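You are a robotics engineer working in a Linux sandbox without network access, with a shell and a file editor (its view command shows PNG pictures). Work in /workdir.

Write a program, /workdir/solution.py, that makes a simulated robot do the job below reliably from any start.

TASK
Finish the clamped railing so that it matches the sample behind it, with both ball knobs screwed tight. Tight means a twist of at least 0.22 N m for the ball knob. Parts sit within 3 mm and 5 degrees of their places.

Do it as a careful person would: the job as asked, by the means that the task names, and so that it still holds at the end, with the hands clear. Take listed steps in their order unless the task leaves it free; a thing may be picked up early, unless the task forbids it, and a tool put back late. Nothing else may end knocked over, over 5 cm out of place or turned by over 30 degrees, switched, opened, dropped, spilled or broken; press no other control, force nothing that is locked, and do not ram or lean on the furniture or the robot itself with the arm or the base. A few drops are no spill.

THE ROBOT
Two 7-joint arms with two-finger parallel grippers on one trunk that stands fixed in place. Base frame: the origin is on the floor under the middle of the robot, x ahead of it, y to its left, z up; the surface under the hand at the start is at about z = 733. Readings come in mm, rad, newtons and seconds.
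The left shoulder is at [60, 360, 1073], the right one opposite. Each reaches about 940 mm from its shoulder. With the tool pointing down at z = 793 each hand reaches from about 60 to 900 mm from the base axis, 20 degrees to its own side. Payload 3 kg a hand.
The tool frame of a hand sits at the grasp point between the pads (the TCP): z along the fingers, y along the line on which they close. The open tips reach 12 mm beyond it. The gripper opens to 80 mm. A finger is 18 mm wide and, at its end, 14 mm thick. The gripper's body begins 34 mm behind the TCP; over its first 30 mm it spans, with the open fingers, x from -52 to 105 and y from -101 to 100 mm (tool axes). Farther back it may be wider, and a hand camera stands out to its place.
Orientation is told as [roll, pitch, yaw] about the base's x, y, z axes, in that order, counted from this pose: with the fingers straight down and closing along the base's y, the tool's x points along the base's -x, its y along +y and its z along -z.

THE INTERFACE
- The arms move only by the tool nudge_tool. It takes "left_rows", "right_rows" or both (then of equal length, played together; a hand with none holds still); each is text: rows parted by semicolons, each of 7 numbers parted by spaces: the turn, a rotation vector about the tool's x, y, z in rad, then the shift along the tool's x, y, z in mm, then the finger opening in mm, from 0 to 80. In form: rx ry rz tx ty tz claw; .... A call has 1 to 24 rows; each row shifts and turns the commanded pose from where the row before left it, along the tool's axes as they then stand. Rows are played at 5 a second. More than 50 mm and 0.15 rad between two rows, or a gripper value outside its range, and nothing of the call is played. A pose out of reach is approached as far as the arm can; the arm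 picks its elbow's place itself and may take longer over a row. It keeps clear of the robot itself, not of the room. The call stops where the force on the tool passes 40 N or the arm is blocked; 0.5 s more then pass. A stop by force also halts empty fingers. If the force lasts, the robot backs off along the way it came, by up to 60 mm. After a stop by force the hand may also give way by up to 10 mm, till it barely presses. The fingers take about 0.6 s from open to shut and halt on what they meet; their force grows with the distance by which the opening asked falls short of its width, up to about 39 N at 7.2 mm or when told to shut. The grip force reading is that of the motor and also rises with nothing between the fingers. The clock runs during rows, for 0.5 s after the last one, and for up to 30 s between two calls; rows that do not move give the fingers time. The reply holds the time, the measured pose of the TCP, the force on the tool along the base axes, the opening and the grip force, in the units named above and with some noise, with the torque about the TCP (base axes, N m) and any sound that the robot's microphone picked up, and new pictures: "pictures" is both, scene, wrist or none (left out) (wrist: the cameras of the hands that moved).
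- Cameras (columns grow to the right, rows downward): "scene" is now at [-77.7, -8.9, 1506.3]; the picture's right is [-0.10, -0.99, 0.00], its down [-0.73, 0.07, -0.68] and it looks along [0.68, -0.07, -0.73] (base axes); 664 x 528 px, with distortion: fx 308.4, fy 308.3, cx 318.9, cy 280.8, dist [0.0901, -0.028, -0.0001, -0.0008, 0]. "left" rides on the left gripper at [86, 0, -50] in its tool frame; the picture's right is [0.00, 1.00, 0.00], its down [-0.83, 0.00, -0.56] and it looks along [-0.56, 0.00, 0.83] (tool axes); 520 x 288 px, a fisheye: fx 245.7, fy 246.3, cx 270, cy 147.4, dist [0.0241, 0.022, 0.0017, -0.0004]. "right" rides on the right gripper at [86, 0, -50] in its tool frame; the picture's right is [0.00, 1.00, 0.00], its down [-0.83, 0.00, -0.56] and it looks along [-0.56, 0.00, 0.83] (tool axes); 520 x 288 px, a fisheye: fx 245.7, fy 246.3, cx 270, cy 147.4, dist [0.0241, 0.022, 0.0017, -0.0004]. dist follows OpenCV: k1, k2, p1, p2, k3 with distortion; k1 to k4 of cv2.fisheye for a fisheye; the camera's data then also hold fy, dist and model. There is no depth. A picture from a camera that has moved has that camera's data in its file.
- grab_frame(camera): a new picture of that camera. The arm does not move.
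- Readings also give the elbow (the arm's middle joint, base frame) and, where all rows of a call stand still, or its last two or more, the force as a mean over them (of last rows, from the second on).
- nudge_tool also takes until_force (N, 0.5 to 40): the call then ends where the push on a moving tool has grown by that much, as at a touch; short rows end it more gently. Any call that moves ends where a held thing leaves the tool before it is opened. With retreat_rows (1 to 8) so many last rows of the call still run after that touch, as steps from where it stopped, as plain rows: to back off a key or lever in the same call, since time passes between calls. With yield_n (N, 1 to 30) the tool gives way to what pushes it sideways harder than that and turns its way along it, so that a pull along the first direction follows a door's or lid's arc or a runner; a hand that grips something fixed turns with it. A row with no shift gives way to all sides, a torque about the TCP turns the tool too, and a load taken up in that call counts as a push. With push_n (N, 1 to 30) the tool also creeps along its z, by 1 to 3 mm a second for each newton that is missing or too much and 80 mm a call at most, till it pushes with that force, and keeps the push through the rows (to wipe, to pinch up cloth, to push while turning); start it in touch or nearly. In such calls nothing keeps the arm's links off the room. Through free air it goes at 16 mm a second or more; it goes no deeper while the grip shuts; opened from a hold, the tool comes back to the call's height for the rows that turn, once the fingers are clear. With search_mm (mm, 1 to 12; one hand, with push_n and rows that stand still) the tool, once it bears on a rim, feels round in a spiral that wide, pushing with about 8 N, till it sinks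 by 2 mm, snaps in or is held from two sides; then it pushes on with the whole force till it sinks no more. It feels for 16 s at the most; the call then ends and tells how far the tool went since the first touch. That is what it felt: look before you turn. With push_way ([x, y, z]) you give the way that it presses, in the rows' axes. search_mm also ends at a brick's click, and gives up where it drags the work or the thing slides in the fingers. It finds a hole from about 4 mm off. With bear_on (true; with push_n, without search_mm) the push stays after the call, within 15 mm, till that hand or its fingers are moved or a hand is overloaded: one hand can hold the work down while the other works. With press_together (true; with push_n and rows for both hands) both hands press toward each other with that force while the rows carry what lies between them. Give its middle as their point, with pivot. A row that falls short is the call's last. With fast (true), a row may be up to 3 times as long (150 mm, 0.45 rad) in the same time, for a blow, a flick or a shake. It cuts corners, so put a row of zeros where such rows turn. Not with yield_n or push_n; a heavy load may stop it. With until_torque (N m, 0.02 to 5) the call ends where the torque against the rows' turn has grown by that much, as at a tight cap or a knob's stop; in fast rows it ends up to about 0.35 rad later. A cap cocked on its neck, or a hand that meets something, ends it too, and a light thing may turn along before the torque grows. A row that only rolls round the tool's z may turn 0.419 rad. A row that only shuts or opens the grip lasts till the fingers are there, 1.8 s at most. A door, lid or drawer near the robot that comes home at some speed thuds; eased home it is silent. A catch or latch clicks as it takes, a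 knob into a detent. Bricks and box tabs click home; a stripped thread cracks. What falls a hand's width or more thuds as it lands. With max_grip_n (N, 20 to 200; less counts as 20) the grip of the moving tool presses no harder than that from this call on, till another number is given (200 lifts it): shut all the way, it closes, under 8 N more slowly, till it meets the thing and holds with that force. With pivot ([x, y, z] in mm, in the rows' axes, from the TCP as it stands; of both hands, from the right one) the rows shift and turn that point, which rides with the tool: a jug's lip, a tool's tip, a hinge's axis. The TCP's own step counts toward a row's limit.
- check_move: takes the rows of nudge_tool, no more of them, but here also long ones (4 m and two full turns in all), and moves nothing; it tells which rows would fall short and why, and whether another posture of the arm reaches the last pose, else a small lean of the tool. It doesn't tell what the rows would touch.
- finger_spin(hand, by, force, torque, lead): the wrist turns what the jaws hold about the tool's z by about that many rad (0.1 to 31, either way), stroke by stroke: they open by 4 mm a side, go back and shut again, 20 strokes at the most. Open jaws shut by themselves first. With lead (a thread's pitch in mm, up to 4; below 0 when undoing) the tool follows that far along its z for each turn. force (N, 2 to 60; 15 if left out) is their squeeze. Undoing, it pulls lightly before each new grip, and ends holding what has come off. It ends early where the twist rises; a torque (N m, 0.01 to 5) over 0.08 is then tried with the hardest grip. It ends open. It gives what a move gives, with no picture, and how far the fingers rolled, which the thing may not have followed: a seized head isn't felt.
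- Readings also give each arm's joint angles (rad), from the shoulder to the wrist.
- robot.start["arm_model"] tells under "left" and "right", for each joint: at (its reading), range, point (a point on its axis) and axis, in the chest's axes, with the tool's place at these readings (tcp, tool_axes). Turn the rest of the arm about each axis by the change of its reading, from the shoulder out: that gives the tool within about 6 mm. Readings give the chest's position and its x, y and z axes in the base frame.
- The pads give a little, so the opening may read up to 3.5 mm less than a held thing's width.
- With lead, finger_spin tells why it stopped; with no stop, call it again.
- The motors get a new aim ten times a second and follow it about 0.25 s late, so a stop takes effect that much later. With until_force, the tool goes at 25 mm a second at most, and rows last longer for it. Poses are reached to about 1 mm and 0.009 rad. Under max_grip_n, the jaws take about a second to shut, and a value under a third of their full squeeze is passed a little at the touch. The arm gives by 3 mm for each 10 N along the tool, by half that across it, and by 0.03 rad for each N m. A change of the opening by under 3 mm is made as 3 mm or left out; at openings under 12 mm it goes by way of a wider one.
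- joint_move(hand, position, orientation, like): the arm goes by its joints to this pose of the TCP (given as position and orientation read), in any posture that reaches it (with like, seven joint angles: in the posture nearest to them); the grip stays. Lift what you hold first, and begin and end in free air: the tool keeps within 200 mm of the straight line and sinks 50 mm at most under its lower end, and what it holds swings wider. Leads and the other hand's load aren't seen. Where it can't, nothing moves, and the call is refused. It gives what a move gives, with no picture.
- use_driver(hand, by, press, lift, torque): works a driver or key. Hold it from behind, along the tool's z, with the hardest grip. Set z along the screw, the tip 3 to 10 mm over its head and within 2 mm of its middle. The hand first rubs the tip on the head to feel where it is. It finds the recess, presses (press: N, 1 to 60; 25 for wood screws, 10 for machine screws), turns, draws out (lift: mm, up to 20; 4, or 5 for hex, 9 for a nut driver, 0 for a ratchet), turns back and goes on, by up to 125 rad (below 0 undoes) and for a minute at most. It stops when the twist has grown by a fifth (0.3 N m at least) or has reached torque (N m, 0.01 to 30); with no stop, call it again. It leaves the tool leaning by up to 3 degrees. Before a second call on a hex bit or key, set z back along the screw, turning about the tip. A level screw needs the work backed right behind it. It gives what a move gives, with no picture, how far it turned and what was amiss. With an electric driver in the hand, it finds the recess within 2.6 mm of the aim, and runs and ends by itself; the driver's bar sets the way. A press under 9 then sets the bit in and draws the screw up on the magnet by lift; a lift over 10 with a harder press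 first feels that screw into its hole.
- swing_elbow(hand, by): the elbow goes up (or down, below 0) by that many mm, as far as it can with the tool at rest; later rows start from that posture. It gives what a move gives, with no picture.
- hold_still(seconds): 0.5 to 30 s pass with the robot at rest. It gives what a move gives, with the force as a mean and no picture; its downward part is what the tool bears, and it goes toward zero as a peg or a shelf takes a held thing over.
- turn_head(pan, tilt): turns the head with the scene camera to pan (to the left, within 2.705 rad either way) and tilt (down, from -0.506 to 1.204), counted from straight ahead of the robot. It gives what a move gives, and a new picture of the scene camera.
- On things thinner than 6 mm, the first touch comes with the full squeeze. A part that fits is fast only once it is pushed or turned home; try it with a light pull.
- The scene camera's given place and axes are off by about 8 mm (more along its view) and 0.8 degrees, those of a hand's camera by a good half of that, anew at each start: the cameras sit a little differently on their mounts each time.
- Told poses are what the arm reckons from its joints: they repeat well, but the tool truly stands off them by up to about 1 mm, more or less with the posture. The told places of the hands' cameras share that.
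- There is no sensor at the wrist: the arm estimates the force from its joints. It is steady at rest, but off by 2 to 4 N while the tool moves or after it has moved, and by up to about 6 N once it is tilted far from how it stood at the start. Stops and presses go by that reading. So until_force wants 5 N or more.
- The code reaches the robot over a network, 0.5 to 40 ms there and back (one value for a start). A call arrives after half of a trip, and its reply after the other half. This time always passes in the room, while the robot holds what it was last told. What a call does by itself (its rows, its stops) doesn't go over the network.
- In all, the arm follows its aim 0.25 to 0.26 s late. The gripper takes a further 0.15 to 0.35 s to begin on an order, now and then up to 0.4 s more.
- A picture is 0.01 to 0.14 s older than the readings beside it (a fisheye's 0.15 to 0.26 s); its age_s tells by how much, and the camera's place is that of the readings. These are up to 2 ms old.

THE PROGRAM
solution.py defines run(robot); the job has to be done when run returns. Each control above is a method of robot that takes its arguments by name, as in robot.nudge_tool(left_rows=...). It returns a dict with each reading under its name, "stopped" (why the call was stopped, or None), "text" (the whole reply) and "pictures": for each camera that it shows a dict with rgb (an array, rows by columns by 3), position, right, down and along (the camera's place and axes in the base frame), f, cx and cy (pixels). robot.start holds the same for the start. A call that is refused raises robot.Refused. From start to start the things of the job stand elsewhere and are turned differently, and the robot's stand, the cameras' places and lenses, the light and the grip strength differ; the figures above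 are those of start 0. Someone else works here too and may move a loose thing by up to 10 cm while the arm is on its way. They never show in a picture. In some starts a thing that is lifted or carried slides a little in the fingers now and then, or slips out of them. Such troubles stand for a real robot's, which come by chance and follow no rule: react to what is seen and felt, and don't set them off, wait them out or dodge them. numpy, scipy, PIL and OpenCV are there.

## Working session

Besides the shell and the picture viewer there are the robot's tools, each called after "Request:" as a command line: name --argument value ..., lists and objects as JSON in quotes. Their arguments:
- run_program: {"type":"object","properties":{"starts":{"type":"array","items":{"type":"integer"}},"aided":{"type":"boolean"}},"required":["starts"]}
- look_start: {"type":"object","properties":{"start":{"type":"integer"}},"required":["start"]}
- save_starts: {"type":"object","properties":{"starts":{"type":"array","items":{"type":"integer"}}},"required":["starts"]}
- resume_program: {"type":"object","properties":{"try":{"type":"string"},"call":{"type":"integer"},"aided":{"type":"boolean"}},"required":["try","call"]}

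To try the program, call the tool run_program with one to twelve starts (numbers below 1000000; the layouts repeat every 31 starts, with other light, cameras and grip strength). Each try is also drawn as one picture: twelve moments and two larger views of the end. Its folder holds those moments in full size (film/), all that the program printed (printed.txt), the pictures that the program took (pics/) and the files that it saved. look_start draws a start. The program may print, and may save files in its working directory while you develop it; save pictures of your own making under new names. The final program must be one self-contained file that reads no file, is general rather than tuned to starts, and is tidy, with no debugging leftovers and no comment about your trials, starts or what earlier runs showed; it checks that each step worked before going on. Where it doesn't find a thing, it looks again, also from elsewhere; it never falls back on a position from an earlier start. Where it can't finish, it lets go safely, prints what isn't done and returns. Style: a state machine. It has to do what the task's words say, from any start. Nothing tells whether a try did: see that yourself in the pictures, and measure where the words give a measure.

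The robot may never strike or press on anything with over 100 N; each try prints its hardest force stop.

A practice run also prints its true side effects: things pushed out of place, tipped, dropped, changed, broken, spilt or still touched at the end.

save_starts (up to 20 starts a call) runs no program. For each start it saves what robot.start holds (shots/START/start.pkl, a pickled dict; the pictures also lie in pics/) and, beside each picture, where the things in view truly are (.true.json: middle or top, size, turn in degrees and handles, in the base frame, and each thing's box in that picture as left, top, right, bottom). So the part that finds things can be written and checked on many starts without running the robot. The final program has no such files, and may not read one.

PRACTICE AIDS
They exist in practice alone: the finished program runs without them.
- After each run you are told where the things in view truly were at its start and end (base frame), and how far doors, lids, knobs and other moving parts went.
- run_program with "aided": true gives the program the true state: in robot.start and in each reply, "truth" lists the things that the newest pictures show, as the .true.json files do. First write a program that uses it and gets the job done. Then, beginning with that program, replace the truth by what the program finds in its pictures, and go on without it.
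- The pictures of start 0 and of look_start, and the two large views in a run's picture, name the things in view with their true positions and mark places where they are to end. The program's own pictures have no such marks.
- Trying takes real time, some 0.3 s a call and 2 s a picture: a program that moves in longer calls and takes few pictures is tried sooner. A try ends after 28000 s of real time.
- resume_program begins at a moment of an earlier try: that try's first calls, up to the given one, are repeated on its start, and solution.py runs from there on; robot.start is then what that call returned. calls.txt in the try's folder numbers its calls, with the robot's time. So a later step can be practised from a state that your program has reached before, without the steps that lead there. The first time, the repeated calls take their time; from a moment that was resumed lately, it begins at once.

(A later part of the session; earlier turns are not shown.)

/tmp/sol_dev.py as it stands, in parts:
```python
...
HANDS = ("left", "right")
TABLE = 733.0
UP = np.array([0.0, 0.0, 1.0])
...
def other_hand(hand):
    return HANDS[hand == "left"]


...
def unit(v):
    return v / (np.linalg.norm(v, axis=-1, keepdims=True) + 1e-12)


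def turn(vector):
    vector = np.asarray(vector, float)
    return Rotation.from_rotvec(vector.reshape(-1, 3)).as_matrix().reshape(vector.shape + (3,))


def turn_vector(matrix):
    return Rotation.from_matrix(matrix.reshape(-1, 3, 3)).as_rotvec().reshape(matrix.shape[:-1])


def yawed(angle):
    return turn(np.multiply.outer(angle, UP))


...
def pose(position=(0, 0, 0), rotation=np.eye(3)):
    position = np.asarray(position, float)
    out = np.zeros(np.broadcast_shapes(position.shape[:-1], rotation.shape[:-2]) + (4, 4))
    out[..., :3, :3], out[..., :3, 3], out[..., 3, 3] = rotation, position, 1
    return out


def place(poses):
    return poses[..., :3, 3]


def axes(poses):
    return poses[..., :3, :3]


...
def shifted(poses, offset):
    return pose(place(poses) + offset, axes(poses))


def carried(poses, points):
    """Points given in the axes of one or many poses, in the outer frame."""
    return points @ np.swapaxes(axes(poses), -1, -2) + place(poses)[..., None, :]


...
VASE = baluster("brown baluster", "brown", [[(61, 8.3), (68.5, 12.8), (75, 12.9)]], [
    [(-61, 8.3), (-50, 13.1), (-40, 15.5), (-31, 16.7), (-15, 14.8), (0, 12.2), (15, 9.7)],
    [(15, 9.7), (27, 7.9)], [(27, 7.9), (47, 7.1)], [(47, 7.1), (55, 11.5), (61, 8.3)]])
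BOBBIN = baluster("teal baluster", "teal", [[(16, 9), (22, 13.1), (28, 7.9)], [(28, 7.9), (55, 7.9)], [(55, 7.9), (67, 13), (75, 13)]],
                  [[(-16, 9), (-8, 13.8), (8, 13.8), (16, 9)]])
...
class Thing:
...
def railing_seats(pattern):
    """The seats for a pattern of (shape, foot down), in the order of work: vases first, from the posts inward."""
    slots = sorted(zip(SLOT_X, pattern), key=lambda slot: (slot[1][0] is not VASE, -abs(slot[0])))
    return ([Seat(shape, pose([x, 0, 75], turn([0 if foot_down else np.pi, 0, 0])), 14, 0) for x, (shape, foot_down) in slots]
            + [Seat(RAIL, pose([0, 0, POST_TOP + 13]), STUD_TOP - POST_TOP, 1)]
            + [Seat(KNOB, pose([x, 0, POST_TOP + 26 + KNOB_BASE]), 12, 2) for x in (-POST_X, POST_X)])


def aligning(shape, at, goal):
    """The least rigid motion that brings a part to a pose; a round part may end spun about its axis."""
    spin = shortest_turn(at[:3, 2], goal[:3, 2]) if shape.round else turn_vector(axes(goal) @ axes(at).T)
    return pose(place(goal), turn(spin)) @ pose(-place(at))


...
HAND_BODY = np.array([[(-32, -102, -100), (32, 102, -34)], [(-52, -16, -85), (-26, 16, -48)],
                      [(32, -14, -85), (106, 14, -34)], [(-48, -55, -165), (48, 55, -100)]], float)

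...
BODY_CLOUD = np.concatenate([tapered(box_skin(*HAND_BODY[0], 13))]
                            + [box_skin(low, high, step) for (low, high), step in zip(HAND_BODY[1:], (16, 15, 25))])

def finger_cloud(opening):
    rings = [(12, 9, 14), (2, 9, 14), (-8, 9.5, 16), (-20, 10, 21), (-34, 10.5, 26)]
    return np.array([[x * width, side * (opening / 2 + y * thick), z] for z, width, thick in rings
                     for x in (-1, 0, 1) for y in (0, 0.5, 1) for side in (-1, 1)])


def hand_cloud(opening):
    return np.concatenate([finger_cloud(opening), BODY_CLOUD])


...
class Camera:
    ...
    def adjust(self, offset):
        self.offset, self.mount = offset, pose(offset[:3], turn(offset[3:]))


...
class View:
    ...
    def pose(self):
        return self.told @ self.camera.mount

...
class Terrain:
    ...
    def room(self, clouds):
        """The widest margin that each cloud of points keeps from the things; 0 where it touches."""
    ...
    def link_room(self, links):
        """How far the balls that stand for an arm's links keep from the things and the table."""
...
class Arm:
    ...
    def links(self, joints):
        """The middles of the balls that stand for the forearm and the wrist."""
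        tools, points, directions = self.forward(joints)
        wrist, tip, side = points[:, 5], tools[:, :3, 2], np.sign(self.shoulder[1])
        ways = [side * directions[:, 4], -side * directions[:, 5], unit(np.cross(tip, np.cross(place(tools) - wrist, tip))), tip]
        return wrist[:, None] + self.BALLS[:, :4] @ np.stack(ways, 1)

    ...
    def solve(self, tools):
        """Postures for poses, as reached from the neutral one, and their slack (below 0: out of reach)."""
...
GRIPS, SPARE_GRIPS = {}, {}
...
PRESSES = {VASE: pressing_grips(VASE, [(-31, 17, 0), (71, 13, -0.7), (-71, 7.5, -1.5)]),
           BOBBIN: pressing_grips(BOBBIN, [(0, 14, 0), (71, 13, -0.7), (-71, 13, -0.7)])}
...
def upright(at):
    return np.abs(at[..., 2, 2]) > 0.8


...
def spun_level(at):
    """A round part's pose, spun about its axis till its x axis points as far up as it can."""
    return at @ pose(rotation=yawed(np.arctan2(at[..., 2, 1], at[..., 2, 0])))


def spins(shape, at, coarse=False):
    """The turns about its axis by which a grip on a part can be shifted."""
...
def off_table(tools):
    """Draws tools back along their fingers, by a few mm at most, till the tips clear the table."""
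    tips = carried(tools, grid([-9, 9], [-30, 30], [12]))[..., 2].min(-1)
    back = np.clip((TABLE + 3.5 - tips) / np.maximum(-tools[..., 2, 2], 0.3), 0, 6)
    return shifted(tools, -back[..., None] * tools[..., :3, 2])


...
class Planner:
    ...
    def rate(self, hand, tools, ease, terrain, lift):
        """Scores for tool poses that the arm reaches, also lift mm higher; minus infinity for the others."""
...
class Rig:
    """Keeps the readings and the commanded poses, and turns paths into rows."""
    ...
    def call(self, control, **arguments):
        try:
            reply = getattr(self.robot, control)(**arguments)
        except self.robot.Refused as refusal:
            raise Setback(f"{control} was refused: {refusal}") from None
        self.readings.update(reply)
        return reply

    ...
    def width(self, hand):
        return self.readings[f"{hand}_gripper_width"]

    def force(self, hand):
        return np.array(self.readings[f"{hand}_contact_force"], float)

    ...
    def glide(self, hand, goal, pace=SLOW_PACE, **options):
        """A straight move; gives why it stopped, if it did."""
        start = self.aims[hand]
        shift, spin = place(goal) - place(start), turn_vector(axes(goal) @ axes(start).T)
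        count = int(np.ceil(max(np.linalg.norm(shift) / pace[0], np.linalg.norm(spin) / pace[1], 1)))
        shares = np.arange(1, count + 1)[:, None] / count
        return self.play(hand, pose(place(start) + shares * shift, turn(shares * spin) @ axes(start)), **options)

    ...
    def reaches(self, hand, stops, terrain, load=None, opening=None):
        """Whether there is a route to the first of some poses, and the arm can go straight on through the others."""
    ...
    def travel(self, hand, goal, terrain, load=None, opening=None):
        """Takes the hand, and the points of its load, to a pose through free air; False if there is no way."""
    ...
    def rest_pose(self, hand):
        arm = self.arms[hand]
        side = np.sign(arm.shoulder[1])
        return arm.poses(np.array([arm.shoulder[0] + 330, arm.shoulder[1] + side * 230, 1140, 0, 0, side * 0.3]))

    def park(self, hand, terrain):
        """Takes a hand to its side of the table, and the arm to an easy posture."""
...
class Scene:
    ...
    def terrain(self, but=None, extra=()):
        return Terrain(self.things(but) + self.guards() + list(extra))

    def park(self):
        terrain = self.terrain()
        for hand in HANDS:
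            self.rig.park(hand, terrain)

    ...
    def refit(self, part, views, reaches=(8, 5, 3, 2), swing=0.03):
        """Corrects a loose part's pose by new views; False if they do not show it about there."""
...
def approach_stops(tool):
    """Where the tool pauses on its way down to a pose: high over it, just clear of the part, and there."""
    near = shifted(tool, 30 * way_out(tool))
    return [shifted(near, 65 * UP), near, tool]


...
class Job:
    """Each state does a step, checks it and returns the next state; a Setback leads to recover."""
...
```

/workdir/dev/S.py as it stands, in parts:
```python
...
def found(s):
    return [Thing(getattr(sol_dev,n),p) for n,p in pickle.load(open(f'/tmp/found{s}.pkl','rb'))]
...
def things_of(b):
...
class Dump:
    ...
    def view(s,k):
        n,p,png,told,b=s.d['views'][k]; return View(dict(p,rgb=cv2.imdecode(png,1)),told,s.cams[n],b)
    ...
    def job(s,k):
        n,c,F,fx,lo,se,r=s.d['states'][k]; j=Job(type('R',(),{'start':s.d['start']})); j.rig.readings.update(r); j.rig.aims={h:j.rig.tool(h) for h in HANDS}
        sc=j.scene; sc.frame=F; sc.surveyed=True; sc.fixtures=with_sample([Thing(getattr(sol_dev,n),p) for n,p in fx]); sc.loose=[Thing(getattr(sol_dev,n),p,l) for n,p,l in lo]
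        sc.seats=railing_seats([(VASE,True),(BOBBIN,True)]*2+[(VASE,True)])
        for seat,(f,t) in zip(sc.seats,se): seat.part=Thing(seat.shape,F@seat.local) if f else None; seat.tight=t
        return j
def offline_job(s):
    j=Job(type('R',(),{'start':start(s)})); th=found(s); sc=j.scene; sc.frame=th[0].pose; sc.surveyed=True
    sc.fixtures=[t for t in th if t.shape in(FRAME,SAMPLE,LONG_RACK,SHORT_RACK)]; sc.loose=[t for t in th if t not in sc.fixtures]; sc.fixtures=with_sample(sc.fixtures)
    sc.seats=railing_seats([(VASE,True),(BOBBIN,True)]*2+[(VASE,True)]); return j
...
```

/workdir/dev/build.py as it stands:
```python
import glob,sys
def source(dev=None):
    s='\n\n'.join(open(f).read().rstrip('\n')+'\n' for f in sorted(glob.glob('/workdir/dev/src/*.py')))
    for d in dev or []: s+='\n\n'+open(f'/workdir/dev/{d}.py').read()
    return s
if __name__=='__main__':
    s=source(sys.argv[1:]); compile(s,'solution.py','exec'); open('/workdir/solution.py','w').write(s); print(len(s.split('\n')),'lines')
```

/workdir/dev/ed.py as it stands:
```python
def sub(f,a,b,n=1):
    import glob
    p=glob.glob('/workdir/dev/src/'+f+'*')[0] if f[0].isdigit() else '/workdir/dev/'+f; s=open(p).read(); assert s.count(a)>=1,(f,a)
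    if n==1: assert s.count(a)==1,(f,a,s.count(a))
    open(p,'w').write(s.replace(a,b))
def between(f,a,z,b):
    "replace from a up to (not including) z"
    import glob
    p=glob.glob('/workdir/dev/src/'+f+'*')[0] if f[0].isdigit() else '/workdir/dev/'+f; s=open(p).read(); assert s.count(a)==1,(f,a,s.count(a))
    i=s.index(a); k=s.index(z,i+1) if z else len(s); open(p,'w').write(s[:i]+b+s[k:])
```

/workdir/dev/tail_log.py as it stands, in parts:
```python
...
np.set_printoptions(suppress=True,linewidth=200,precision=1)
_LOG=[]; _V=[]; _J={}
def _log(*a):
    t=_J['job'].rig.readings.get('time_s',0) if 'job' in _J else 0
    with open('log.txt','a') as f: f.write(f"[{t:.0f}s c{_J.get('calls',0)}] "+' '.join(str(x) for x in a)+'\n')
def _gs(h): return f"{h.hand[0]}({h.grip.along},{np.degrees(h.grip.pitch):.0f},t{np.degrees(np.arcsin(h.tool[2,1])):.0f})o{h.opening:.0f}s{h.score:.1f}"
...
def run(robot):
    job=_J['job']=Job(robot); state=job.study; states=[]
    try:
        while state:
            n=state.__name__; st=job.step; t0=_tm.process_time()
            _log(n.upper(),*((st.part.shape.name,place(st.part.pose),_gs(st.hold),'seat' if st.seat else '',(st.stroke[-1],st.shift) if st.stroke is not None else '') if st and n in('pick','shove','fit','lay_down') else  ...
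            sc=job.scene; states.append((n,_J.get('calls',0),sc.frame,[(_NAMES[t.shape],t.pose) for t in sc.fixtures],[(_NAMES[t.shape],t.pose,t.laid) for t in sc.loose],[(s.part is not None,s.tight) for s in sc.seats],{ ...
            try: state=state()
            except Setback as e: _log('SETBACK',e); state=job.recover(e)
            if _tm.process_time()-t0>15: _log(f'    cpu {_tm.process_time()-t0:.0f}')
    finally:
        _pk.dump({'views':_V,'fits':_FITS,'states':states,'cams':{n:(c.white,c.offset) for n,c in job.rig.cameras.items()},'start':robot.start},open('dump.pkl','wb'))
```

View /workdir/dev/a.png

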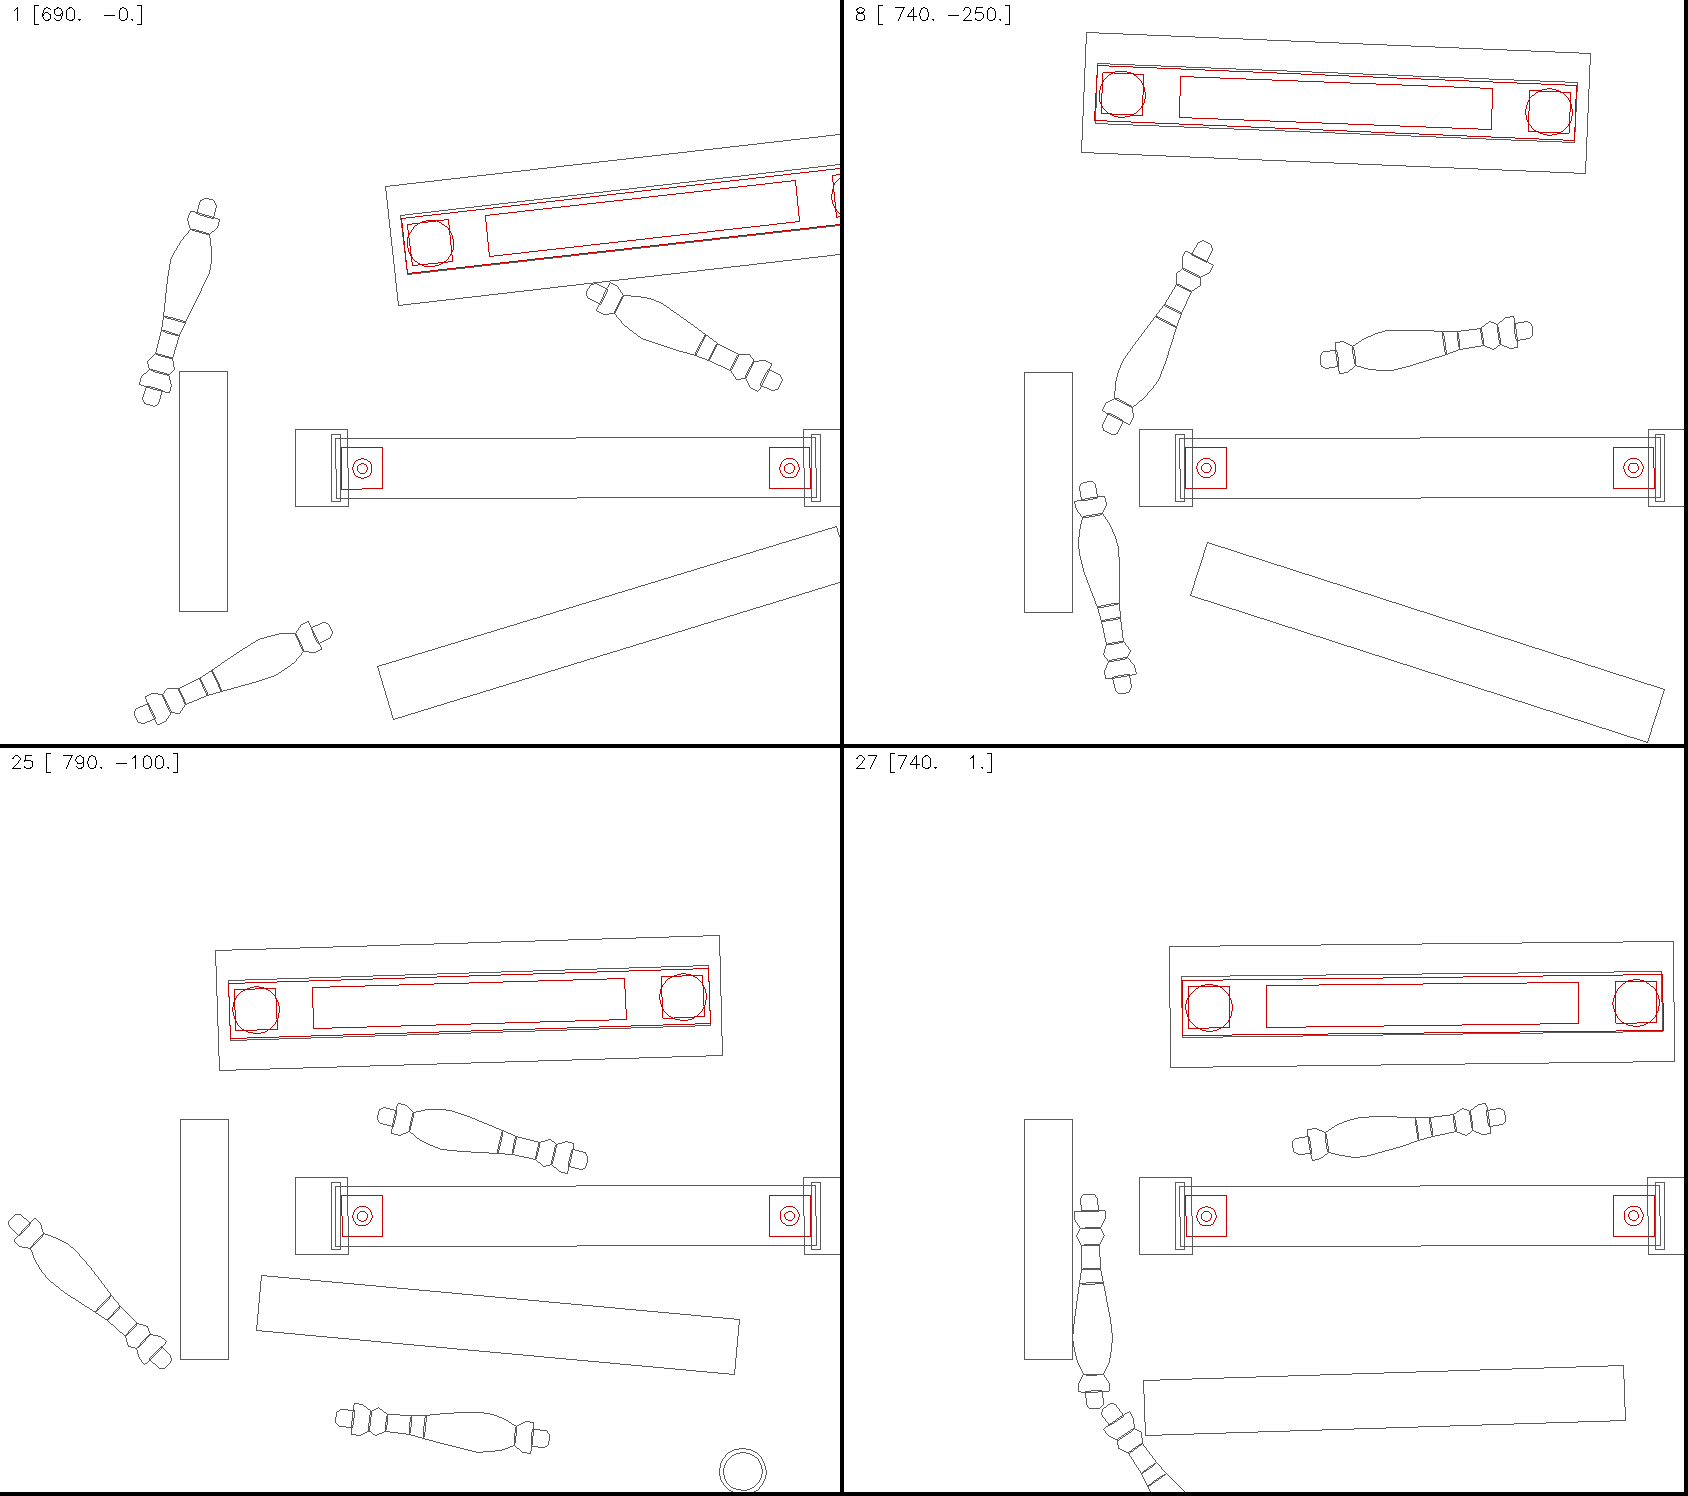

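```bash
cd /workdir/dev; export OMP_NUM_THREADS=1 OPENBLAS_NUM_THREADS=1; cp -r src /tmp/src_v4; python3 - <<'E'
from ed import *
sub('02',"""[(32, -14, -85), (106, 14, -34)], [(-48, -55, -165), (48, 55, -100)]], float)""","""[(32, -14, -85), (106, 14, -34)], [(-48, -55, -165), (48, 55, -100)],
                      [(-35, -92, -138), (35, -55, -104)], [(-10, 55, -116), (10, 100, -100)]], float)""")
sub('02',"(16, 15, 25))])","(16, 15, 25, 18, 23))])")
E
cat > t41.py <<'E'
from S import *
print(len(BODY_CLOUD))
s=int(sys.argv[1]); j=offline_job(s); sc=j.scene; P=j.planner
part=max((p for p in sc.loose if p.shape is VASE),key=lambda p:p.pose[0,3]+(p.pose[1,3]<0)*100*(s==1)); print(place(part.pose),part.pose[:3,2])
ter=sc.terrain(part)
def diag(tools,width,label):
    fr=ter.room(carried(tools,finger_cloud(width+5))); body=carried(tools,BODY_CLOUD); br=np.minimum(ter.room(body),2*(body[...,2].min(1)-TABLE-2))
    for h in HANDS:
        arm=P.arms[h]; q,sl=arm.solve(tools); lr=ter.link_room(arm.links(q))
        m=np.minimum.reduce([fr,br,np.where(sl<0,-30,sl*40),lr-6]); 
        for k in np.argsort(-m)[:1]:
            if m[k]>-25: out.append((m[k],f'{label} {h[0]} tilt {np.degrees(np.arcsin(tools[k,2,1])):.0f} camx {tools[k,0,0]:.1f} fing {fr[k]} body {br[k]:.0f} slack {sl[k]:.2f} link {lr[k]:.0f} q {q[k]}'))
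out=[]
for g in GRIPS[VASE]+SPARE_GRIPS[VASE]:
    diag(off_table(spun_level(part.pose)@spins(VASE,part.pose)@g.tool),g.width,f'grip {g.along} {np.degrees(g.pitch):.0f}')
for m,t in sorted(out,reverse=True)[:10]: print(t)
out=[]
for g in PRESSES[VASE]:
    if g.along==-31 and abs(g.pitch)<.3:
        T=(spun_level(part.pose)@g.tool)[None]; diag(T,-5,f'press {np.degrees(g.pitch):.0f} cross {abs(T[0,:3,1]@np.cross(part.pose[:3,2],UP)):.2f}')
for m,t in sorted(out,reverse=True)[:8]: print(t)
E
python3 t41.py 8; python3 t41.py 25
```

```text
605
[848.42 -31.61 748.9 ] [ 0.89 -0.46 -0.04]
grip -71 -45 r tilt 12 camx 0.7 fing 1.0 body 0 slack 0.32 link 51 q [ 0.77  1.31 -0.35  0.94 -0.57  0.85 -1.68]
grip -71 -45 l tilt 12 camx 0.7 fing 1.0 body 0 slack 0.16 link 51 q [ 0.18  1.19  0.39  1.42  0.15 -0.15 -3.49]
grip -71 -30 r tilt 12 camx 0.8 fing 2.5 body 0 slack 0.03 link 53 q [ 0.64  1.41 -0.21  0.65 -0.36  1.06 -1.93]
grip -71 -30 r tilt 12 camx 0.8 fing 2.5 body 0 slack 0.03 link 53 q [ 0.64  1.41 -0.21  0.65 -0.36  1.06 -1.93]
grip -71 -30 r tilt -12 camx -0.8 fing 2.5 body 0 slack 0.03 link 53 q [ 0.64  1.41 -0.21  0.65 -0.36  1.06  1.21]
grip -71 -30 r tilt -12 camx -0.8 fing 2.5 body 0 slack 0.03 link 53 q [ 0.64  1.41 -0.21  0.65 -0.36  1.06  1.21]
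grip -71 -30 l tilt 24 camx 0.9 fing 0.0 body 0 slack 0.04 link 65 q [ 0.18  1.16  0.37  1.28  0.41  0.33 -3.61]
grip -71 -30 l tilt 24 camx 0.9 fing 0.0 body 0 slack 0.03 link 67 q [ 0.17  1.15  0.37  1.29  0.42  0.33 -3.62]
grip -71 -30 l tilt -24 camx -0.9 fing 0.0 body 0 slack 0.58 link 67 q [ 0.17  1.15  0.37  1.29  0.42  0.33 -0.47]
grip -71 -30 l tilt -24 camx -0.9 fing 0.0 body 0 slack 0.57 link 65 q [ 0.18  1.16  0.37  1.28  0.41  0.33 -0.47]
605
[855.2  -21.93 748.61] [-0.22 -0.97 -0.04]
grip 71 30 r tilt 6 camx 0.1 fing 0.0 body 0 slack 0.42 link 6 q [0.13 1.24 0.25 1.04 0.44 0.59 1.61]
grip 71 30 r tilt 6 camx 0.1 fing 0.0 body 0 slack 0.41 link 7 q [0.13 1.25 0.25 1.03 0.44 0.59 1.61]
grip 71 15 r tilt 6 camx 0.2 fing 0.0 body 0 slack 0.16 link 61 q [0.27 1.28 0.07 0.9  0.22 0.74 1.92]
grip 71 15 r tilt 6 camx 0.2 fing 0.0 body 0 slack 0.16 link 61 q [0.27 1.28 0.07 0.9  0.22 0.74 1.92]
grip 71 15 r tilt -6 camx -0.2 fing 0.0 body 0 slack 0.28 link 60 q [ 0.24  1.28  0.11  0.9   0.16  0.74 -1.21]
grip 71 15 r tilt -6 camx -0.2 fing 0.0 body 0 slack 0.28 link 60 q [ 0.24  1.28  0.11  0.9   0.16  0.74 -1.21]
grip 71 0 r tilt -12 camx -0.2 fing 0.0 body 4 slack 0.20 link 86 q [ 0.37  1.31 -0.04  0.82 -0.06  0.82 -0.95]
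grip 71 0 r tilt -12 camx -0.2 fing 0.0 body 2 slack 0.19 link 86 q [ 0.36  1.32 -0.04  0.81 -0.06  0.82 -0.95]
grip 71 -15 r tilt -24 camx -0.3 fing 0.0 body 0 slack 0.16 link 39 q [ 0.5   1.35 -0.2   0.78 -0.32  0.87 -0.63]
grip 71 -15 r tilt -24 camx -0.3 fing 0.0 body 0 slack 0.13 link 40 q [ 0.49  1.37 -0.2   0.75 -0.31  0.88 -0.63]
```

```bash
cd /workdir/dev; export OMP_NUM_THREADS=1 OPENBLAS_NUM_THREADS=1; sed -i 's/if m\[k\]>-25: out/if m[k]>-95: out/; s/\[:10\]: print/[:0]: print/; s/abs(g.pitch)<.3/abs(g.pitch)<.6/; s/\[:8\]: print/[:12]: print/' t41.py; python3 t41.py 8; python3 t41.py 25
```

```text
605
[848.42 -31.61 748.9 ] [ 0.89 -0.46 -0.04]
press 29 cross 1.00 r tilt -0 camx 0.8 fing 35.0 body 0 slack 0.19 link 7 q [ 0.56  1.31 -0.19  0.81 -0.29  0.81 -1.95]
press 29 cross 1.00 l tilt -0 camx 0.8 fing 35.0 body 0 slack 0.35 link 19 q [ 0.46  1.25  0.01  0.97  0.01  0.46 -3.17]
press 29 cross 0.97 l tilt 1 camx 0.7 fing 35.0 body 0 slack 0.08 link 35 q [ 0.39  1.27  0.11  0.93  0.12  0.51 -3.57]
press -29 cross 1.00 r tilt -0 camx -0.8 fing 35.0 body 0 slack 0.19 link 7 q [ 0.56  1.31 -0.19  0.81 -0.29  0.8   1.2 ]
press -29 cross 1.00 l tilt -0 camx -0.8 fing 35.0 body 0 slack 0.35 link 19 q [ 0.46  1.25  0.01  0.97  0.01  0.46 -0.03]
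press -29 cross 0.97 l tilt -1 camx -0.7 fing 35.0 body 0 slack 0.31 link 35 q [ 0.39  1.27  0.1   0.93  0.12  0.51 -0.43]
press -29 cross 0.87 l tilt -1 camx -0.5 fing 35.0 body 0 slack 0.20 link 34 q [ 0.35  1.31  0.16  0.82  0.22  0.65 -0.78]
press 29 cross 0.97 l tilt -1 camx 0.9 fing 35.0 body 0 slack 0.32 link 2 q [ 0.52  1.26 -0.09  0.94 -0.11  0.5  -2.77]
press -29 cross 0.97 l tilt 1 camx -0.9 fing 35.0 body 0 slack 0.32 link 2 q [ 0.52  1.26 -0.09  0.94 -0.11  0.5   0.37]
press 29 cross 0.97 r tilt -1 camx 0.9 fing 35.0 body 0 slack 0.37 link -3 q [ 0.55  1.22 -0.18  0.99 -0.24  0.59 -2.22]
press -29 cross 0.97 r tilt 1 camx -0.9 fing 35.0 body 0 slack 0.37 link -3 q [ 0.55  1.22 -0.18  0.99 -0.24  0.59  0.92]
press 29 cross 0.87 r tilt -1 camx 0.9 fing 35.0 body 0 slack 0.47 link -16 q [ 0.51  1.19 -0.12  1.09 -0.15  0.45 -2.57]
605
[855.2  -21.93 748.61] [-0.22 -0.97 -0.04]
press 29 cross 1.00 r tilt -0 camx 0.2 fing 20.0 body 0 slack -1.00 link 93 q [0.31 1.68 0.33 0.14 0.13 1.07 2.  ]
press 29 cross 1.00 r tilt -0 camx -0.2 fing 20.0 body 0 slack -1.00 link 24 q [ 0.53  1.45 -0.12  0.31 -0.14  1.63 -0.85]
press 29 cross 1.00 l tilt -0 camx 0.2 fing 20.0 body 0 slack -1.00 link 33 q [ 0.58  1.31 -0.19  0.65 -0.23  1.34 -1.21]
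press 29 cross 0.97 r tilt 1 camx -0.4 fing 20.0 body 0 slack -1.00 link 38 q [ 0.5   1.49 -0.1   0.21 -0.09  1.74 -0.63]
press 29 cross 0.97 r tilt 1 camx -0.0 fing 20.0 body 0 slack -1.00 link 80 q [0.26 1.44 0.26 0.52 0.24 1.06 1.71]
press 29 cross 0.97 r tilt -1 camx 0.4 fing 20.0 body 0 slack -1.00 link 75 q [ 0.33  1.61  0.27  0.3   0.14  0.87 -4.03]
press 29 cross 0.97 r tilt -1 camx 0.0 fing 20.0 body 0 slack -1.00 link 12 q [ 0.56  1.41 -0.19  0.42 -0.14  1.49 -1.07]
press 29 cross 0.97 l tilt 1 camx -0.0 fing 20.0 body 0 slack -1.00 link 29 q [ 0.55  1.43 -0.18  0.39 -0.18  1.56 -1.01]
press 29 cross 0.97 l tilt -1 camx 0.4 fing 20.0 body 0 slack -1.00 link 37 q [ 0.55  1.57 -0.23  0.21 -0.23  1.4  -1.48]
press 29 cross 0.87 r tilt 1 camx -0.6 fing 20.0 body 0 slack -1.00 link 47 q [ 0.48  1.53 -0.11  0.13 -0.    1.83 -0.39]
press 29 cross 0.87 r tilt 1 camx -0.3 fing 20.0 body 0 slack -1.00 link 78 q [0.29 1.56 0.22 0.25 0.24 1.32 1.51]
press 29 cross 0.87 r tilt -1 camx 0.6 fing 20.0 body 0 slack -1.00 link 63 q [ 0.34  1.54  0.24  0.45  0.05  0.69 -3.71]
```

```bash
cd /workdir/dev; export OMP_NUM_THREADS=1 OPENBLAS_NUM_THREADS=1; cat tail_drag.py | head -50; cat > t42.py <<'E'
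from S import *
out=[]
for s in range(31):
    th=found(s)
    for p in th:
        if p.shape is VASE and not upright(p.pose):
            o=[t for t in th if t is not p]
            P=np.concatenate([carried(t.pose,t.shape.skin) for t in o])[:,:2]
            d=np.linalg.norm(P[:,None]-carried(p.pose,p.shape.cloud)[:,:2],axis=-1).min()
            out.append((round(d),s,place(p.pose).round().tolist(),place(th[0].pose)[:2].round().tolist()))
for o in sorted(out,reverse=True)[:8]: print(o)
E
python3 t42.py
```

```text
TH=[Thing(FRAME,np.array([[-0.00106, -1.0, -0.00024, 739.8912], [1.0, -0.00106, -0.00032, 1.12242], [0.00032, -0.00024, 1.0, 768.87197], [0.0, 0.0, 0.0, 1.0]])),Thing(SAMPLE,np.array([[-0.01128, -0.99993, -0.00428, 916.18598], [0.99993, -0.01127, -0.00185, -0.80951], [0.0018, -0.0043, 0.99999, 827.65293], [0.0, 0.0, 0.0, 1.0]])),Thing(BOBBIN,np.array([[0.95051, 0.3107, -2e-05, 710.38001], [-0.3107, 0.95051, 0.00015, -308.757], [7e-05, -0.00013, 1.0, 827.08219], [0.0, 0.0, 0.0, 1.0]])),Thing(RAIL,np.array([[-0.031, -0.99952, -0.00021, 585.89469], [0.99952, -0.031, -0.0017, 30.86624], [0.00169, -0.00026, 1.0, 746.17225], [0.0, 0.0, 0.0, 1.0]])),Thing(VASE,np.array([[0.00912, 0.57003, 0.82157, 507.7547], [0.05818, -0.82052, 0.56865, 211.54352], [0.99826, 0.04261, -0.04065, 748.88166], [0.0, 0.0, 0.0, 1.0]])),Thing(BOBBIN,np.array([[0.99843, 0.05597, -0.00194, 780.3378], [-0.05597, 0.99843, -0.00132, -308.77228], [0.00187, 0.00143, 1.0, 826.7528], [0.0, 0.0, 0.0, 1.0]])),Thing(LONG_RACK,np.array([[1.0, -0.00023, -0.00036, 720.37944], [0.00023, 1.0, 0.00016, 310.98534], [0.00036, -0.00016, 1.0, 743.02797], [0.0, 0.0, 0.0, 1.0]])),Thing(SHORT_RACK,np.array([[-1.0, -0.00162, -4e-05, 745.39098], [0.00162, -1.0, -8e-05, -307.6552], [-4e-05, -8e-05, 1.0, 742.22525],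 [0.0, 0.0, 0.0, 1.0]])),Thing(KNOB,np.array([[0.99999, -0.00375, 0.00016, 616.57139], [0.00375, 0.99999, -0.00016, -262.10208], [-0.00016, 0.00016, 1.0, 760.17289], [0.0, 0.0, 0.0, 1.0]])),Thing(KNOB,np.array([[0.99658, 0.08265, -0.00028, 601.52953], [-0.08265, 0.99658, 4e-05, -360.27084], [0.00028, -2e-05, 1.0, 760.49318], [0.0, 0.0, 0.0, 1.0]])),Thing(VASE,np.array([[-0.52071, -0.8413, 0.14519, 810.20329], [-0.10861, -0.10341, -0.98869, 18.56923], [0.8468, -0.53059, -0.03753, 748.37255], [0.0, 0.0, 0.0, 1.0]])),Thing(VASE,np.array([[0.04379, 0.02096, 0.99882, 668.70799], [-0.11682, -0.99281, 0.02595, 274.48153], [0.99219, -0.11782, -0.04103, 748.86539], [0.0, 0.0, 0.0, 1.0]]))]

np.set_printoptions(suppress=True,linewidth=200,precision=1)
def run(robot):
    j=Job(robot); sc,rig=j.scene,j.rig; sc.frame=TH[0].pose; sc.surveyed=True
    sc.fixtures=[t for t in TH if t.shape in(FRAME,SAMPLE,LONG_RACK,SHORT_RACK)]; sc.loose=[t for t in TH if t not in sc.fixtures]
    sc.park()
    part=max((t for t in sc.loose if t.shape is VASE),key=lambda t:t.pose[0,3])
    def true(hand):
        r=rig.call('grab_frame',camera=hand)
        c=[np.array(t['centre']) for t in r['truth'] if t['name'].startswith('brown')] if isinstance(r['truth'],list) else [np.array(t['centre']) for t in r['truth']['things'] if t['name'].startswith('brown')]
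        return min(c,key=lambda p:np.linalg.norm(p-place(part.pose)))
    for along,pitch,drag,roll,depth in [(-31,0,30,0,1.5),(-31,0,-30,0,3),(-31,0,0,10,2),(-31,0,0,-10,2),(71,0,-25,0,2),(71,0,25,0,2),(-31,.5,25,0,2),(-31,.5,-25,0,2),(71,.5,-25,0,2),(71,0,0,8,2)]:
        T=sc.terrain(part); grips=[g for g in PRESSES[VASE] if g.along==along and abs(g.pitch)==pitch]
        tools=spun_level(part.pose)@np.array([g.tool for g in grips])
        a=unit(part.pose[:3,2]*[1,1,0]); c=np.cross(a,UP); stroke=drag*a+2*roll*c
        tools=shifted(tools,-roll*c/2); ease=np.minimum(T.room(carried(tools,hand_cloud(0))),T.room(carried(shifted(tools,stroke),hand_cloud(0))))
        opts=sorted([(-min(s1,s2),h,k) for h in HANDS for k,(s1,s2) in enumerate(zip(j.planner.rate(h,tools,ease,T,35),j.planner.rate(h,shifted(tools,stroke),ease,T,35))) if min(s1,s2)>-np.inf])
        for sco,h,k in opts:
            if h!='left' and along==-31: continue
            if np.linalg.norm(place(rig.tool(other_hand(h)))-place(rig.rest_pose(other_hand(h))))>20: rig.park(other_hand(h),sc.terrain())
            if rig.reaches(h,approach_stops(tools[k]),sc.terrain(),opening=0): break
        else: print('none',along,pitch); continue
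        tool=tools[k]; rig.travel(h,approach_stops(tool)[0],sc.terrain(),opening=0); p0=true(h)
        rig.glide(h,shifted(tool,5*UP),until_force=15); f0=rig.force(h)
        st=rig.glide(h,shifted(tool,-7*UP),(1.5,.05),until_force=8); z=place(rig.tool(h))-place(tool); f1=rig.force(h)
        rig.glide(h,shifted(rig.aims[h],-depth*UP)); f2=rig.force(h); s0=place(rig.tool(h))
        st2=rig.glide(h,shifted(rig.aims[h],stroke),(4,.05),until_force=18); f3=rig.force(h); went=place(rig.tool(h))-s0
        rig.glide(h,shifted(rig.aims[h],8*UP),(2,.05)); rig.glide(h,shifted(rig.aims[h],85*UP)); p1=true(h)
        print(along,pitch,drag,roll,depth,h,'y.c',round(abs(tool[:3,1]@c),2),bool(st),z,f0,f1,f2,f3,bool(st2),'went',round(went@a,1),round(went@c,1),'part',round((p1-p0)@a,1),round((p1-p0)@c,1))
        if not sc.refit(Thing(VASE,part.pose),[rig.look(h)]): pass
        part.pose=shifted(part.pose,p1-p0); old=part.pose; ok=sc.refit(part,[rig.look(h)],(20,13,8,5,3,2),.2); print('   turned',ok,np.degrees(turn_vector(axes(aligning(VASE,old,part.pose)))[2]).round(1)); part.pose=pose(p1,axes(part.pose))
(67, 26, [801.0, 92.0, 748.0], [690.0, 0.0])
(66, 4, [419.0, 82.0, 749.0], [691.0, -1.0])
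(58, 30, [565.0, 369.0, 749.0], [691.0, -49.0])
(57, 8, [842.0, -256.0, 749.0], [740.0, -250.0])
(56, 28, [839.0, 292.0, 749.0], [690.0, -0.0])
(55, 30, [834.0, 298.0, 749.0], [691.0, -49.0])
(54, 15, [735.0, 312.0, 749.0], [690.0, -100.0])
(54, 5, [774.0, 359.0, 748.0], [790.0, -50.0])
```

```bash
cd /workdir/dev; export OMP_NUM_THREADS=1 OPENBLAS_NUM_THREADS=1; cat > t42.py <<'E'
from S import *
out=[]
for f in sorted(glob.glob('/workdir/runs/021*/dump.pkl')):
    r=f.split('/')[-2]; D=Dump(r)
    for k,s in enumerate(D.d['states']):
        if s[0]!='choose' or s[1]>200 or s[2] is None: continue
        th=things_of(s[3])+[Thing(getattr(sol_dev,n),p) for n,p,l in s[4]]
        for p in th:
            if p.shape is VASE and not upright(p.pose):
                P=np.concatenate([carried(t.pose,t.shape.cloud) for t in th if t is not p])[:,:2]
                d=np.linalg.norm(P[:,None]-carried(p.pose,p.shape.cloud)[:,:2],axis=-1).min()
                out.append((round(d),r,k,s[1],place(p.pose).round().tolist(),s[2][:2,3].round().tolist()))
    del D
for o in sorted(out,reverse=True)[:8]: print(o)
E
python3 t42.py
```

```text
(115, '021_start11', 5, 59, [399.0, -2.0, 749.0], [690.0, -0.0])
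(93, '021_start6', 9, 80, [488.0, 400.0, 748.0], [690.0, 0.0])
(91, '021_start6', 14, 104, [431.0, 161.0, 748.0], [690.0, 0.0])
(91, '021_start6', 9, 80, [431.0, 161.0, 748.0], [690.0, 0.0])
(91, '021_start6', 5, 59, [431.0, 161.0, 748.0], [690.0, 0.0])
(75, '021_start27', 25, 200, [569.0, 401.0, 750.0], [740.0, 1.0])
(75, '021_start27', 23, 188, [569.0, 401.0, 750.0], [740.0, 1.0])
(75, '021_start27', 19, 158, [569.0, 401.0, 749.0], [740.0, 1.0])
```

```bash
cd /workdir/dev; cat build.py; sed -n '/^class Camera/,/^def outline/p' src/03_view.py | head -90
```

```text
import glob,sys
def source(dev=None):
    s='\n\n'.join(open(f).read().rstrip('\n')+'\n' for f in sorted(glob.glob('/workdir/dev/src/*.py')))
    for d in dev or []: s+='\n\n'+open(f'/workdir/dev/{d}.py').read()
    return s
if __name__=='__main__':
    s=source(sys.argv[1:]); compile(s,'solution.py','exec'); open('/workdir/solution.py','w').write(s); print(len(s.split('\n')),'lines')
class Camera:
    """What is learnt about a camera: the colour of the table in it, and how it sits off its told pose."""
    spread: np.ndarray
    white: np.ndarray = None
    offset: np.ndarray = field(default_factory=lambda: np.zeros(6))
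    mount: np.ndarray = field(default_factory=pose)

    def adjust(self, offset):
        self.offset, self.mount = offset, pose(offset[:3], turn(offset[3:]))


def tint(rgb, colour):
    """How much a colour, taken relative to the table's, looks like a material (0 to 1)."""
    logs = np.log(np.maximum(rgb, 0) + 0.02)
    red, yellow = logs[..., 0] - logs[..., 1], logs[..., 1] - logs[..., 2]
    if colour == "brown":
        return ramp(red - 0.45 * yellow, 0.06, 0.14)
    if colour == "teal":
        return ramp(-red, 0.08, 0.22)
    return ramp(red + yellow, 0.2, 0.34) * ramp(red, 0.04, 0.1) * ramp(-red, -0.36, -0.26)


def told_pose(picture):
    left, _, right = np.linalg.svd(np.array([picture["right"], picture["down"], picture["along"]], float).T)
    return pose(picture["position"], left @ right)


class View:
    """A picture with its camera's pose and lens, and the boxes of the robot that may hide things in it."""

    def __init__(self, picture, told, camera, robot_boxes):
        self.told, self.camera, self.robot_boxes = told, camera, robot_boxes
        self.focal = np.array([picture["f"], picture.get("fy", picture["f"])])
        self.centre = np.array([picture["cx"], picture["cy"]])
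        self.dist = np.append(picture.get("dist", []), np.zeros(5))
        self.fisheye = picture.get("model") == "fisheye"
        self.rgb = np.asarray(picture["rgb"], np.float32)
        if camera.white is None:
            table = grid(np.arange(350, 900, 20), np.arange(-500, 500, 20), [TABLE])
            pixels, seen = self.project(table)
            seen &= ~hidden(self.eye, table, robot_boxes, 10)
            camera.white = np.median(self.sample(pixels[seen]), axis=0)
        self.rgb, self.tints = self.rgb / camera.white, {}

    @property
    def pose(self):
        return self.told @ self.camera.mount

    @property
    def eye(self):
        return place(self.pose)

    def project(self, points):
        """The pixels of points, and which of them lie in the picture."""
        own = self.pose
        x, y, z = np.moveaxis((points - place(own)) @ axes(own), -1, 0)
        k = self.dist
        if self.fisheye:
            radius = np.hypot(x, y) + 1e-9
            angle = np.arctan2(radius, z)
            scale = angle * np.polyval([k[3], k[2], k[1], k[0], 1], angle ** 2) / radius
            flat, ahead = np.stack([x * scale, y * scale], -1), angle < 1.3
        else:
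            x, y = x / np.maximum(z, 1), y / np.maximum(z, 1)
            r2 = x * x + y * y
            scale = np.polyval([k[4], k[1], k[0], 1], r2)
            flat = np.stack([x * scale + 2 * k[2] * x * y + k[3] * (r2 + 2 * x * x),
                             y * scale + k[2] * (r2 + 2 * y * y) + 2 * k[3] * x * y], -1)
            ahead = (z > 1) & (r2 < 2)
        pixels = flat * self.focal + self.centre
        size = np.array(self.rgb.shape[1::-1])
        return pixels, ahead & ((pixels > 3) & (pixels < size - 4)).all(-1)

    def sample(self, pixels, image=None):
        """The picture, or an image of its size, between its pixels."""
        image = self.rgb if image is None else image
        count = pixels[..., 0].size
        flat = np.zeros((count // 1024 + 1, 1024, 2), np.float32)
        flat.reshape(-1, 2)[:count] = np.clip(pixels.reshape(-1, 2), -1, 2000)
        out = cv2.remap(image, flat, None, cv2.INTER_LINEAR, borderMode=cv2.BORDER_REPLICATE)
        return out.reshape((-1,) + image.shape[2:])[:count].reshape(pixels.shape[:-1] + image.shape[2:])

    def tinted(self, colour):
        if colour not in self.tints:
            self.tints[colour] = tint(cv2.GaussianBlur(self.rgb, (0, 0), 0.7), colour).astype(np.float32)
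        return self.tints[colour]

    def mm_per_pixel(self, points):
        return np.linalg.norm(points - self.eye, axis=-1) / self.focal[0]
```

```bash
cd /workdir/dev; export OMP_NUM_THREADS=1 OPENBLAS_NUM_THREADS=1; cat > rs.py <<'E'
# rs.py run call -> tail_state.py (state 'choose' at that call)
from S import *
import base64,zlib
D=Dump(sys.argv[1]); st=[s for s in D.d['states'] if s[1]==int(sys.argv[2])][-1]
s0=dict(D.d['start']); s0.pop('truth',None); s0['pictures']={n:dict(p,rgb=np.asarray(p['rgb'])*0+128) for n,p in s0['pictures'].items()}
blob=base64.b64encode(zlib.compress(pickle.dumps((s0,st,D.d['cams'])))).decode()
open('/workdir/dev/tail_state.py','w').write(f'''
def restore(robot):
    import pickle,zlib,base64
    s0,(n,c,F,fx,lo,se,r),cams=pickle.loads(zlib.decompress(base64.b64decode("{blob}")))
    j=Job(type('R',(),{{'start':s0}})); rig=j.rig; rig.robot=robot; rig.readings.update(r); rig.readings.update(robot.start); G=globals()
    rig.aims={{h:rig.tool(h) for h in HANDS}}; rig.openings={{h:min(rig.width(h),80) for h in HANDS}}
    for k,(w,o) in cams.items(): rig.cameras[k].white=w; rig.cameras[k].adjust(o)
    sc=j.scene; sc.frame=F; sc.surveyed=True; sc.fixtures=[Thing(G[n],p) for n,p in fx]; sc.loose=[Thing(G[n],p,l) for n,p,l in lo]
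    sc.seats=railing_seats([(VASE,True),(BOBBIN,True)]*2+[(VASE,True)])
    for seat,(f,t) in zip(sc.seats,se): seat.part=Thing(seat.shape,F@seat.local) if f else None; seat.tight=t
    return j,n
''')
print(st[0],st[1],len(blob))
E
python3 - <<'E'
s=open('tail_log.py').read()
s=s.replace("job=_J['job']=Job(robot); state=job.study; states=[]","job,first=restore(robot) if 'restore' in globals() else (Job(robot),'study')\n    _J['job']=job; state=getattr(job,first); states=[]")
s=s.replace("'start':robot.start}","'start':dict(job.rig.readings,**_J['start'])}").replace("_LOG=[]; _V=[]; _J={}","_LOG=[]; _V=[]; _J={}\n_init=Rig.__init__\ndef _init2(self,robot): _J['start']=robot.start; _init(self,robot)\nRig.__init__=_init2")
open('tail_log.py','w').write(s)
E
cat > tail_drag.py <<'E'
np.set_printoptions(suppress=True,linewidth=200,precision=1)
def run(robot):
    j,_=restore(robot); sc,rig=j.scene,j.rig; sc.park(); rng=np.random.default_rng(1)
    part=min((t for t in sc.loose if t.shape is VASE),key=lambda t:t.pose[0,3]); home=place(part.pose)+[15,0,0]
    def true(hand):
        r=rig.call('grab_frame',camera=hand); L=r['truth'] if isinstance(r['truth'],list) else r['truth']['things']
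        c=[t for t in L if t['name'].startswith('brown')]
        t=min(c,key=lambda t:np.linalg.norm(t['centre']-place(part.pose)))
        return pose(t['centre'],yawed(np.radians(t['yaw']))@turn([np.radians(t['tilt']),0,0])),rig.view(hand,r['pictures'][hand])
    down=pose(rotation=turn([0,-np.pi/2,0]))
    trials=[(al,r,p,y,m) for al,r in((37,7.5),(-31,16.8)) for p in(0,14,29,43) for y in ((0,90) if p==0 else (0,45,60,90)) for m in ('len','roll')]
    for al,rad,p,y,m in [trials[i] for i in rng.permutation(len(trials))]:
        T=sc.terrain(part); a=unit(part.pose[:3,2]*[1,1,0]); c=np.cross(a,UP); d=home-place(part.pose)
        way=30*a*np.sign(d@a+.01) if m=='len' else 6*(2 if al<0 else 1.52)*c*np.sign(d@c+.01)
        tools=[]
        for yy,pp in itertools.product({y,-y,180+y,180-y},{p,-p}):
            tip=pose([rad,0,al],turn([np.radians(yy),0,0])@turn([0,np.radians(pp),0]))@down
            tools.append(spun_level(part.pose)@tip@pose([9*np.sign(np.round(tip[0,0],3)),0,-12]))
        tools=np.array(tools)
        if m=='roll': tools=shifted(tools,-(way-6*unit(way))/2)
        ease=np.minimum(T.room(carried(tools,hand_cloud(0))),T.room(carried(shifted(tools,way),hand_cloud(0))))
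        opts=sorted([(-min(s1,s2),h,k) for h in HANDS for k,(s1,s2) in enumerate(zip(j.planner.rate(h,tools,ease,T,35),j.planner.rate(h,shifted(tools,way),ease,T,35))) if min(s1,s2)>-np.inf],key=lambda o:o[0]-2*(o[1]=='right'))
        try:
            for sco,h,k in opts:
                if np.linalg.norm(place(rig.tool(other_hand(h)))-place(rig.rest_pose(other_hand(h))))>20: rig.park(other_hand(h),sc.terrain())
                if rig.reaches(h,approach_stops(tools[k]),sc.terrain(),opening=0): break
            else: print('none',al,p,y); continue
            tool=tools[k]; rig.travel(h,approach_stops(tool)[0],sc.terrain(),opening=0); P0,v=true(h)
            old=part.pose; sc.refit(part,[v]); tool=aligning(VASE,old,part.pose)@tool
            rig.glide(h,shifted(tool,5*UP),until_force=15); f0=rig.force(h)
            st=rig.glide(h,shifted(tool,-9*UP),(1.5,.05),until_force=8); z=place(rig.tool(h))-place(tool); f1=rig.force(h)
            rig.glide(h,shifted(rig.aims[h],-2.5*UP)); f2=rig.force(h); s0=place(rig.tool(h))
            st2=rig.glide(h,shifted(rig.aims[h],way),(4,.05),until_force=18); f3=rig.force(h); went=place(rig.tool(h))-s0
            rig.glide(h,shifted(rig.aims[h],8*UP),(2,.05)); rig.glide(h,shifted(rig.aims[h],85*UP)); P1,v=true(h)
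            dp=carried(P1,np.array([[0,0,al]]))[0]-carried(P0,np.array([[0,0,al]]))[0]; lean=-tool[:3,2]
            print(f'{m:4} al {al} p {p} y {y} {h[0]} lean a{lean@a:.1f} c{lean@c:.1f} touch {bool(st):d} z {z[2]:.1f} Fz {f2[2]-f0[2]:.0f} {f3[2]-f0[2]:.0f} stop {bool(st2):d} went {went@a:.0f} {went@c:.0f} part {dp@a:.0f} {dp@c:.0f} turn {np.degrees(turn_vector(axes(aligning(VASE,P0,P1)))[2]):.0f}')
            part.pose=aligning(VASE,part.pose,P1)@part.pose; sc.refit(part,[v])
        except Setback as e: print('setback',e); rig.glide(h,shifted(rig.aims[h],60*UP))
E
python3 rs.py 021_start11 59; python3 build.py tail_state tail_drag
```

```text
choose 59 10144
2232 lines
```

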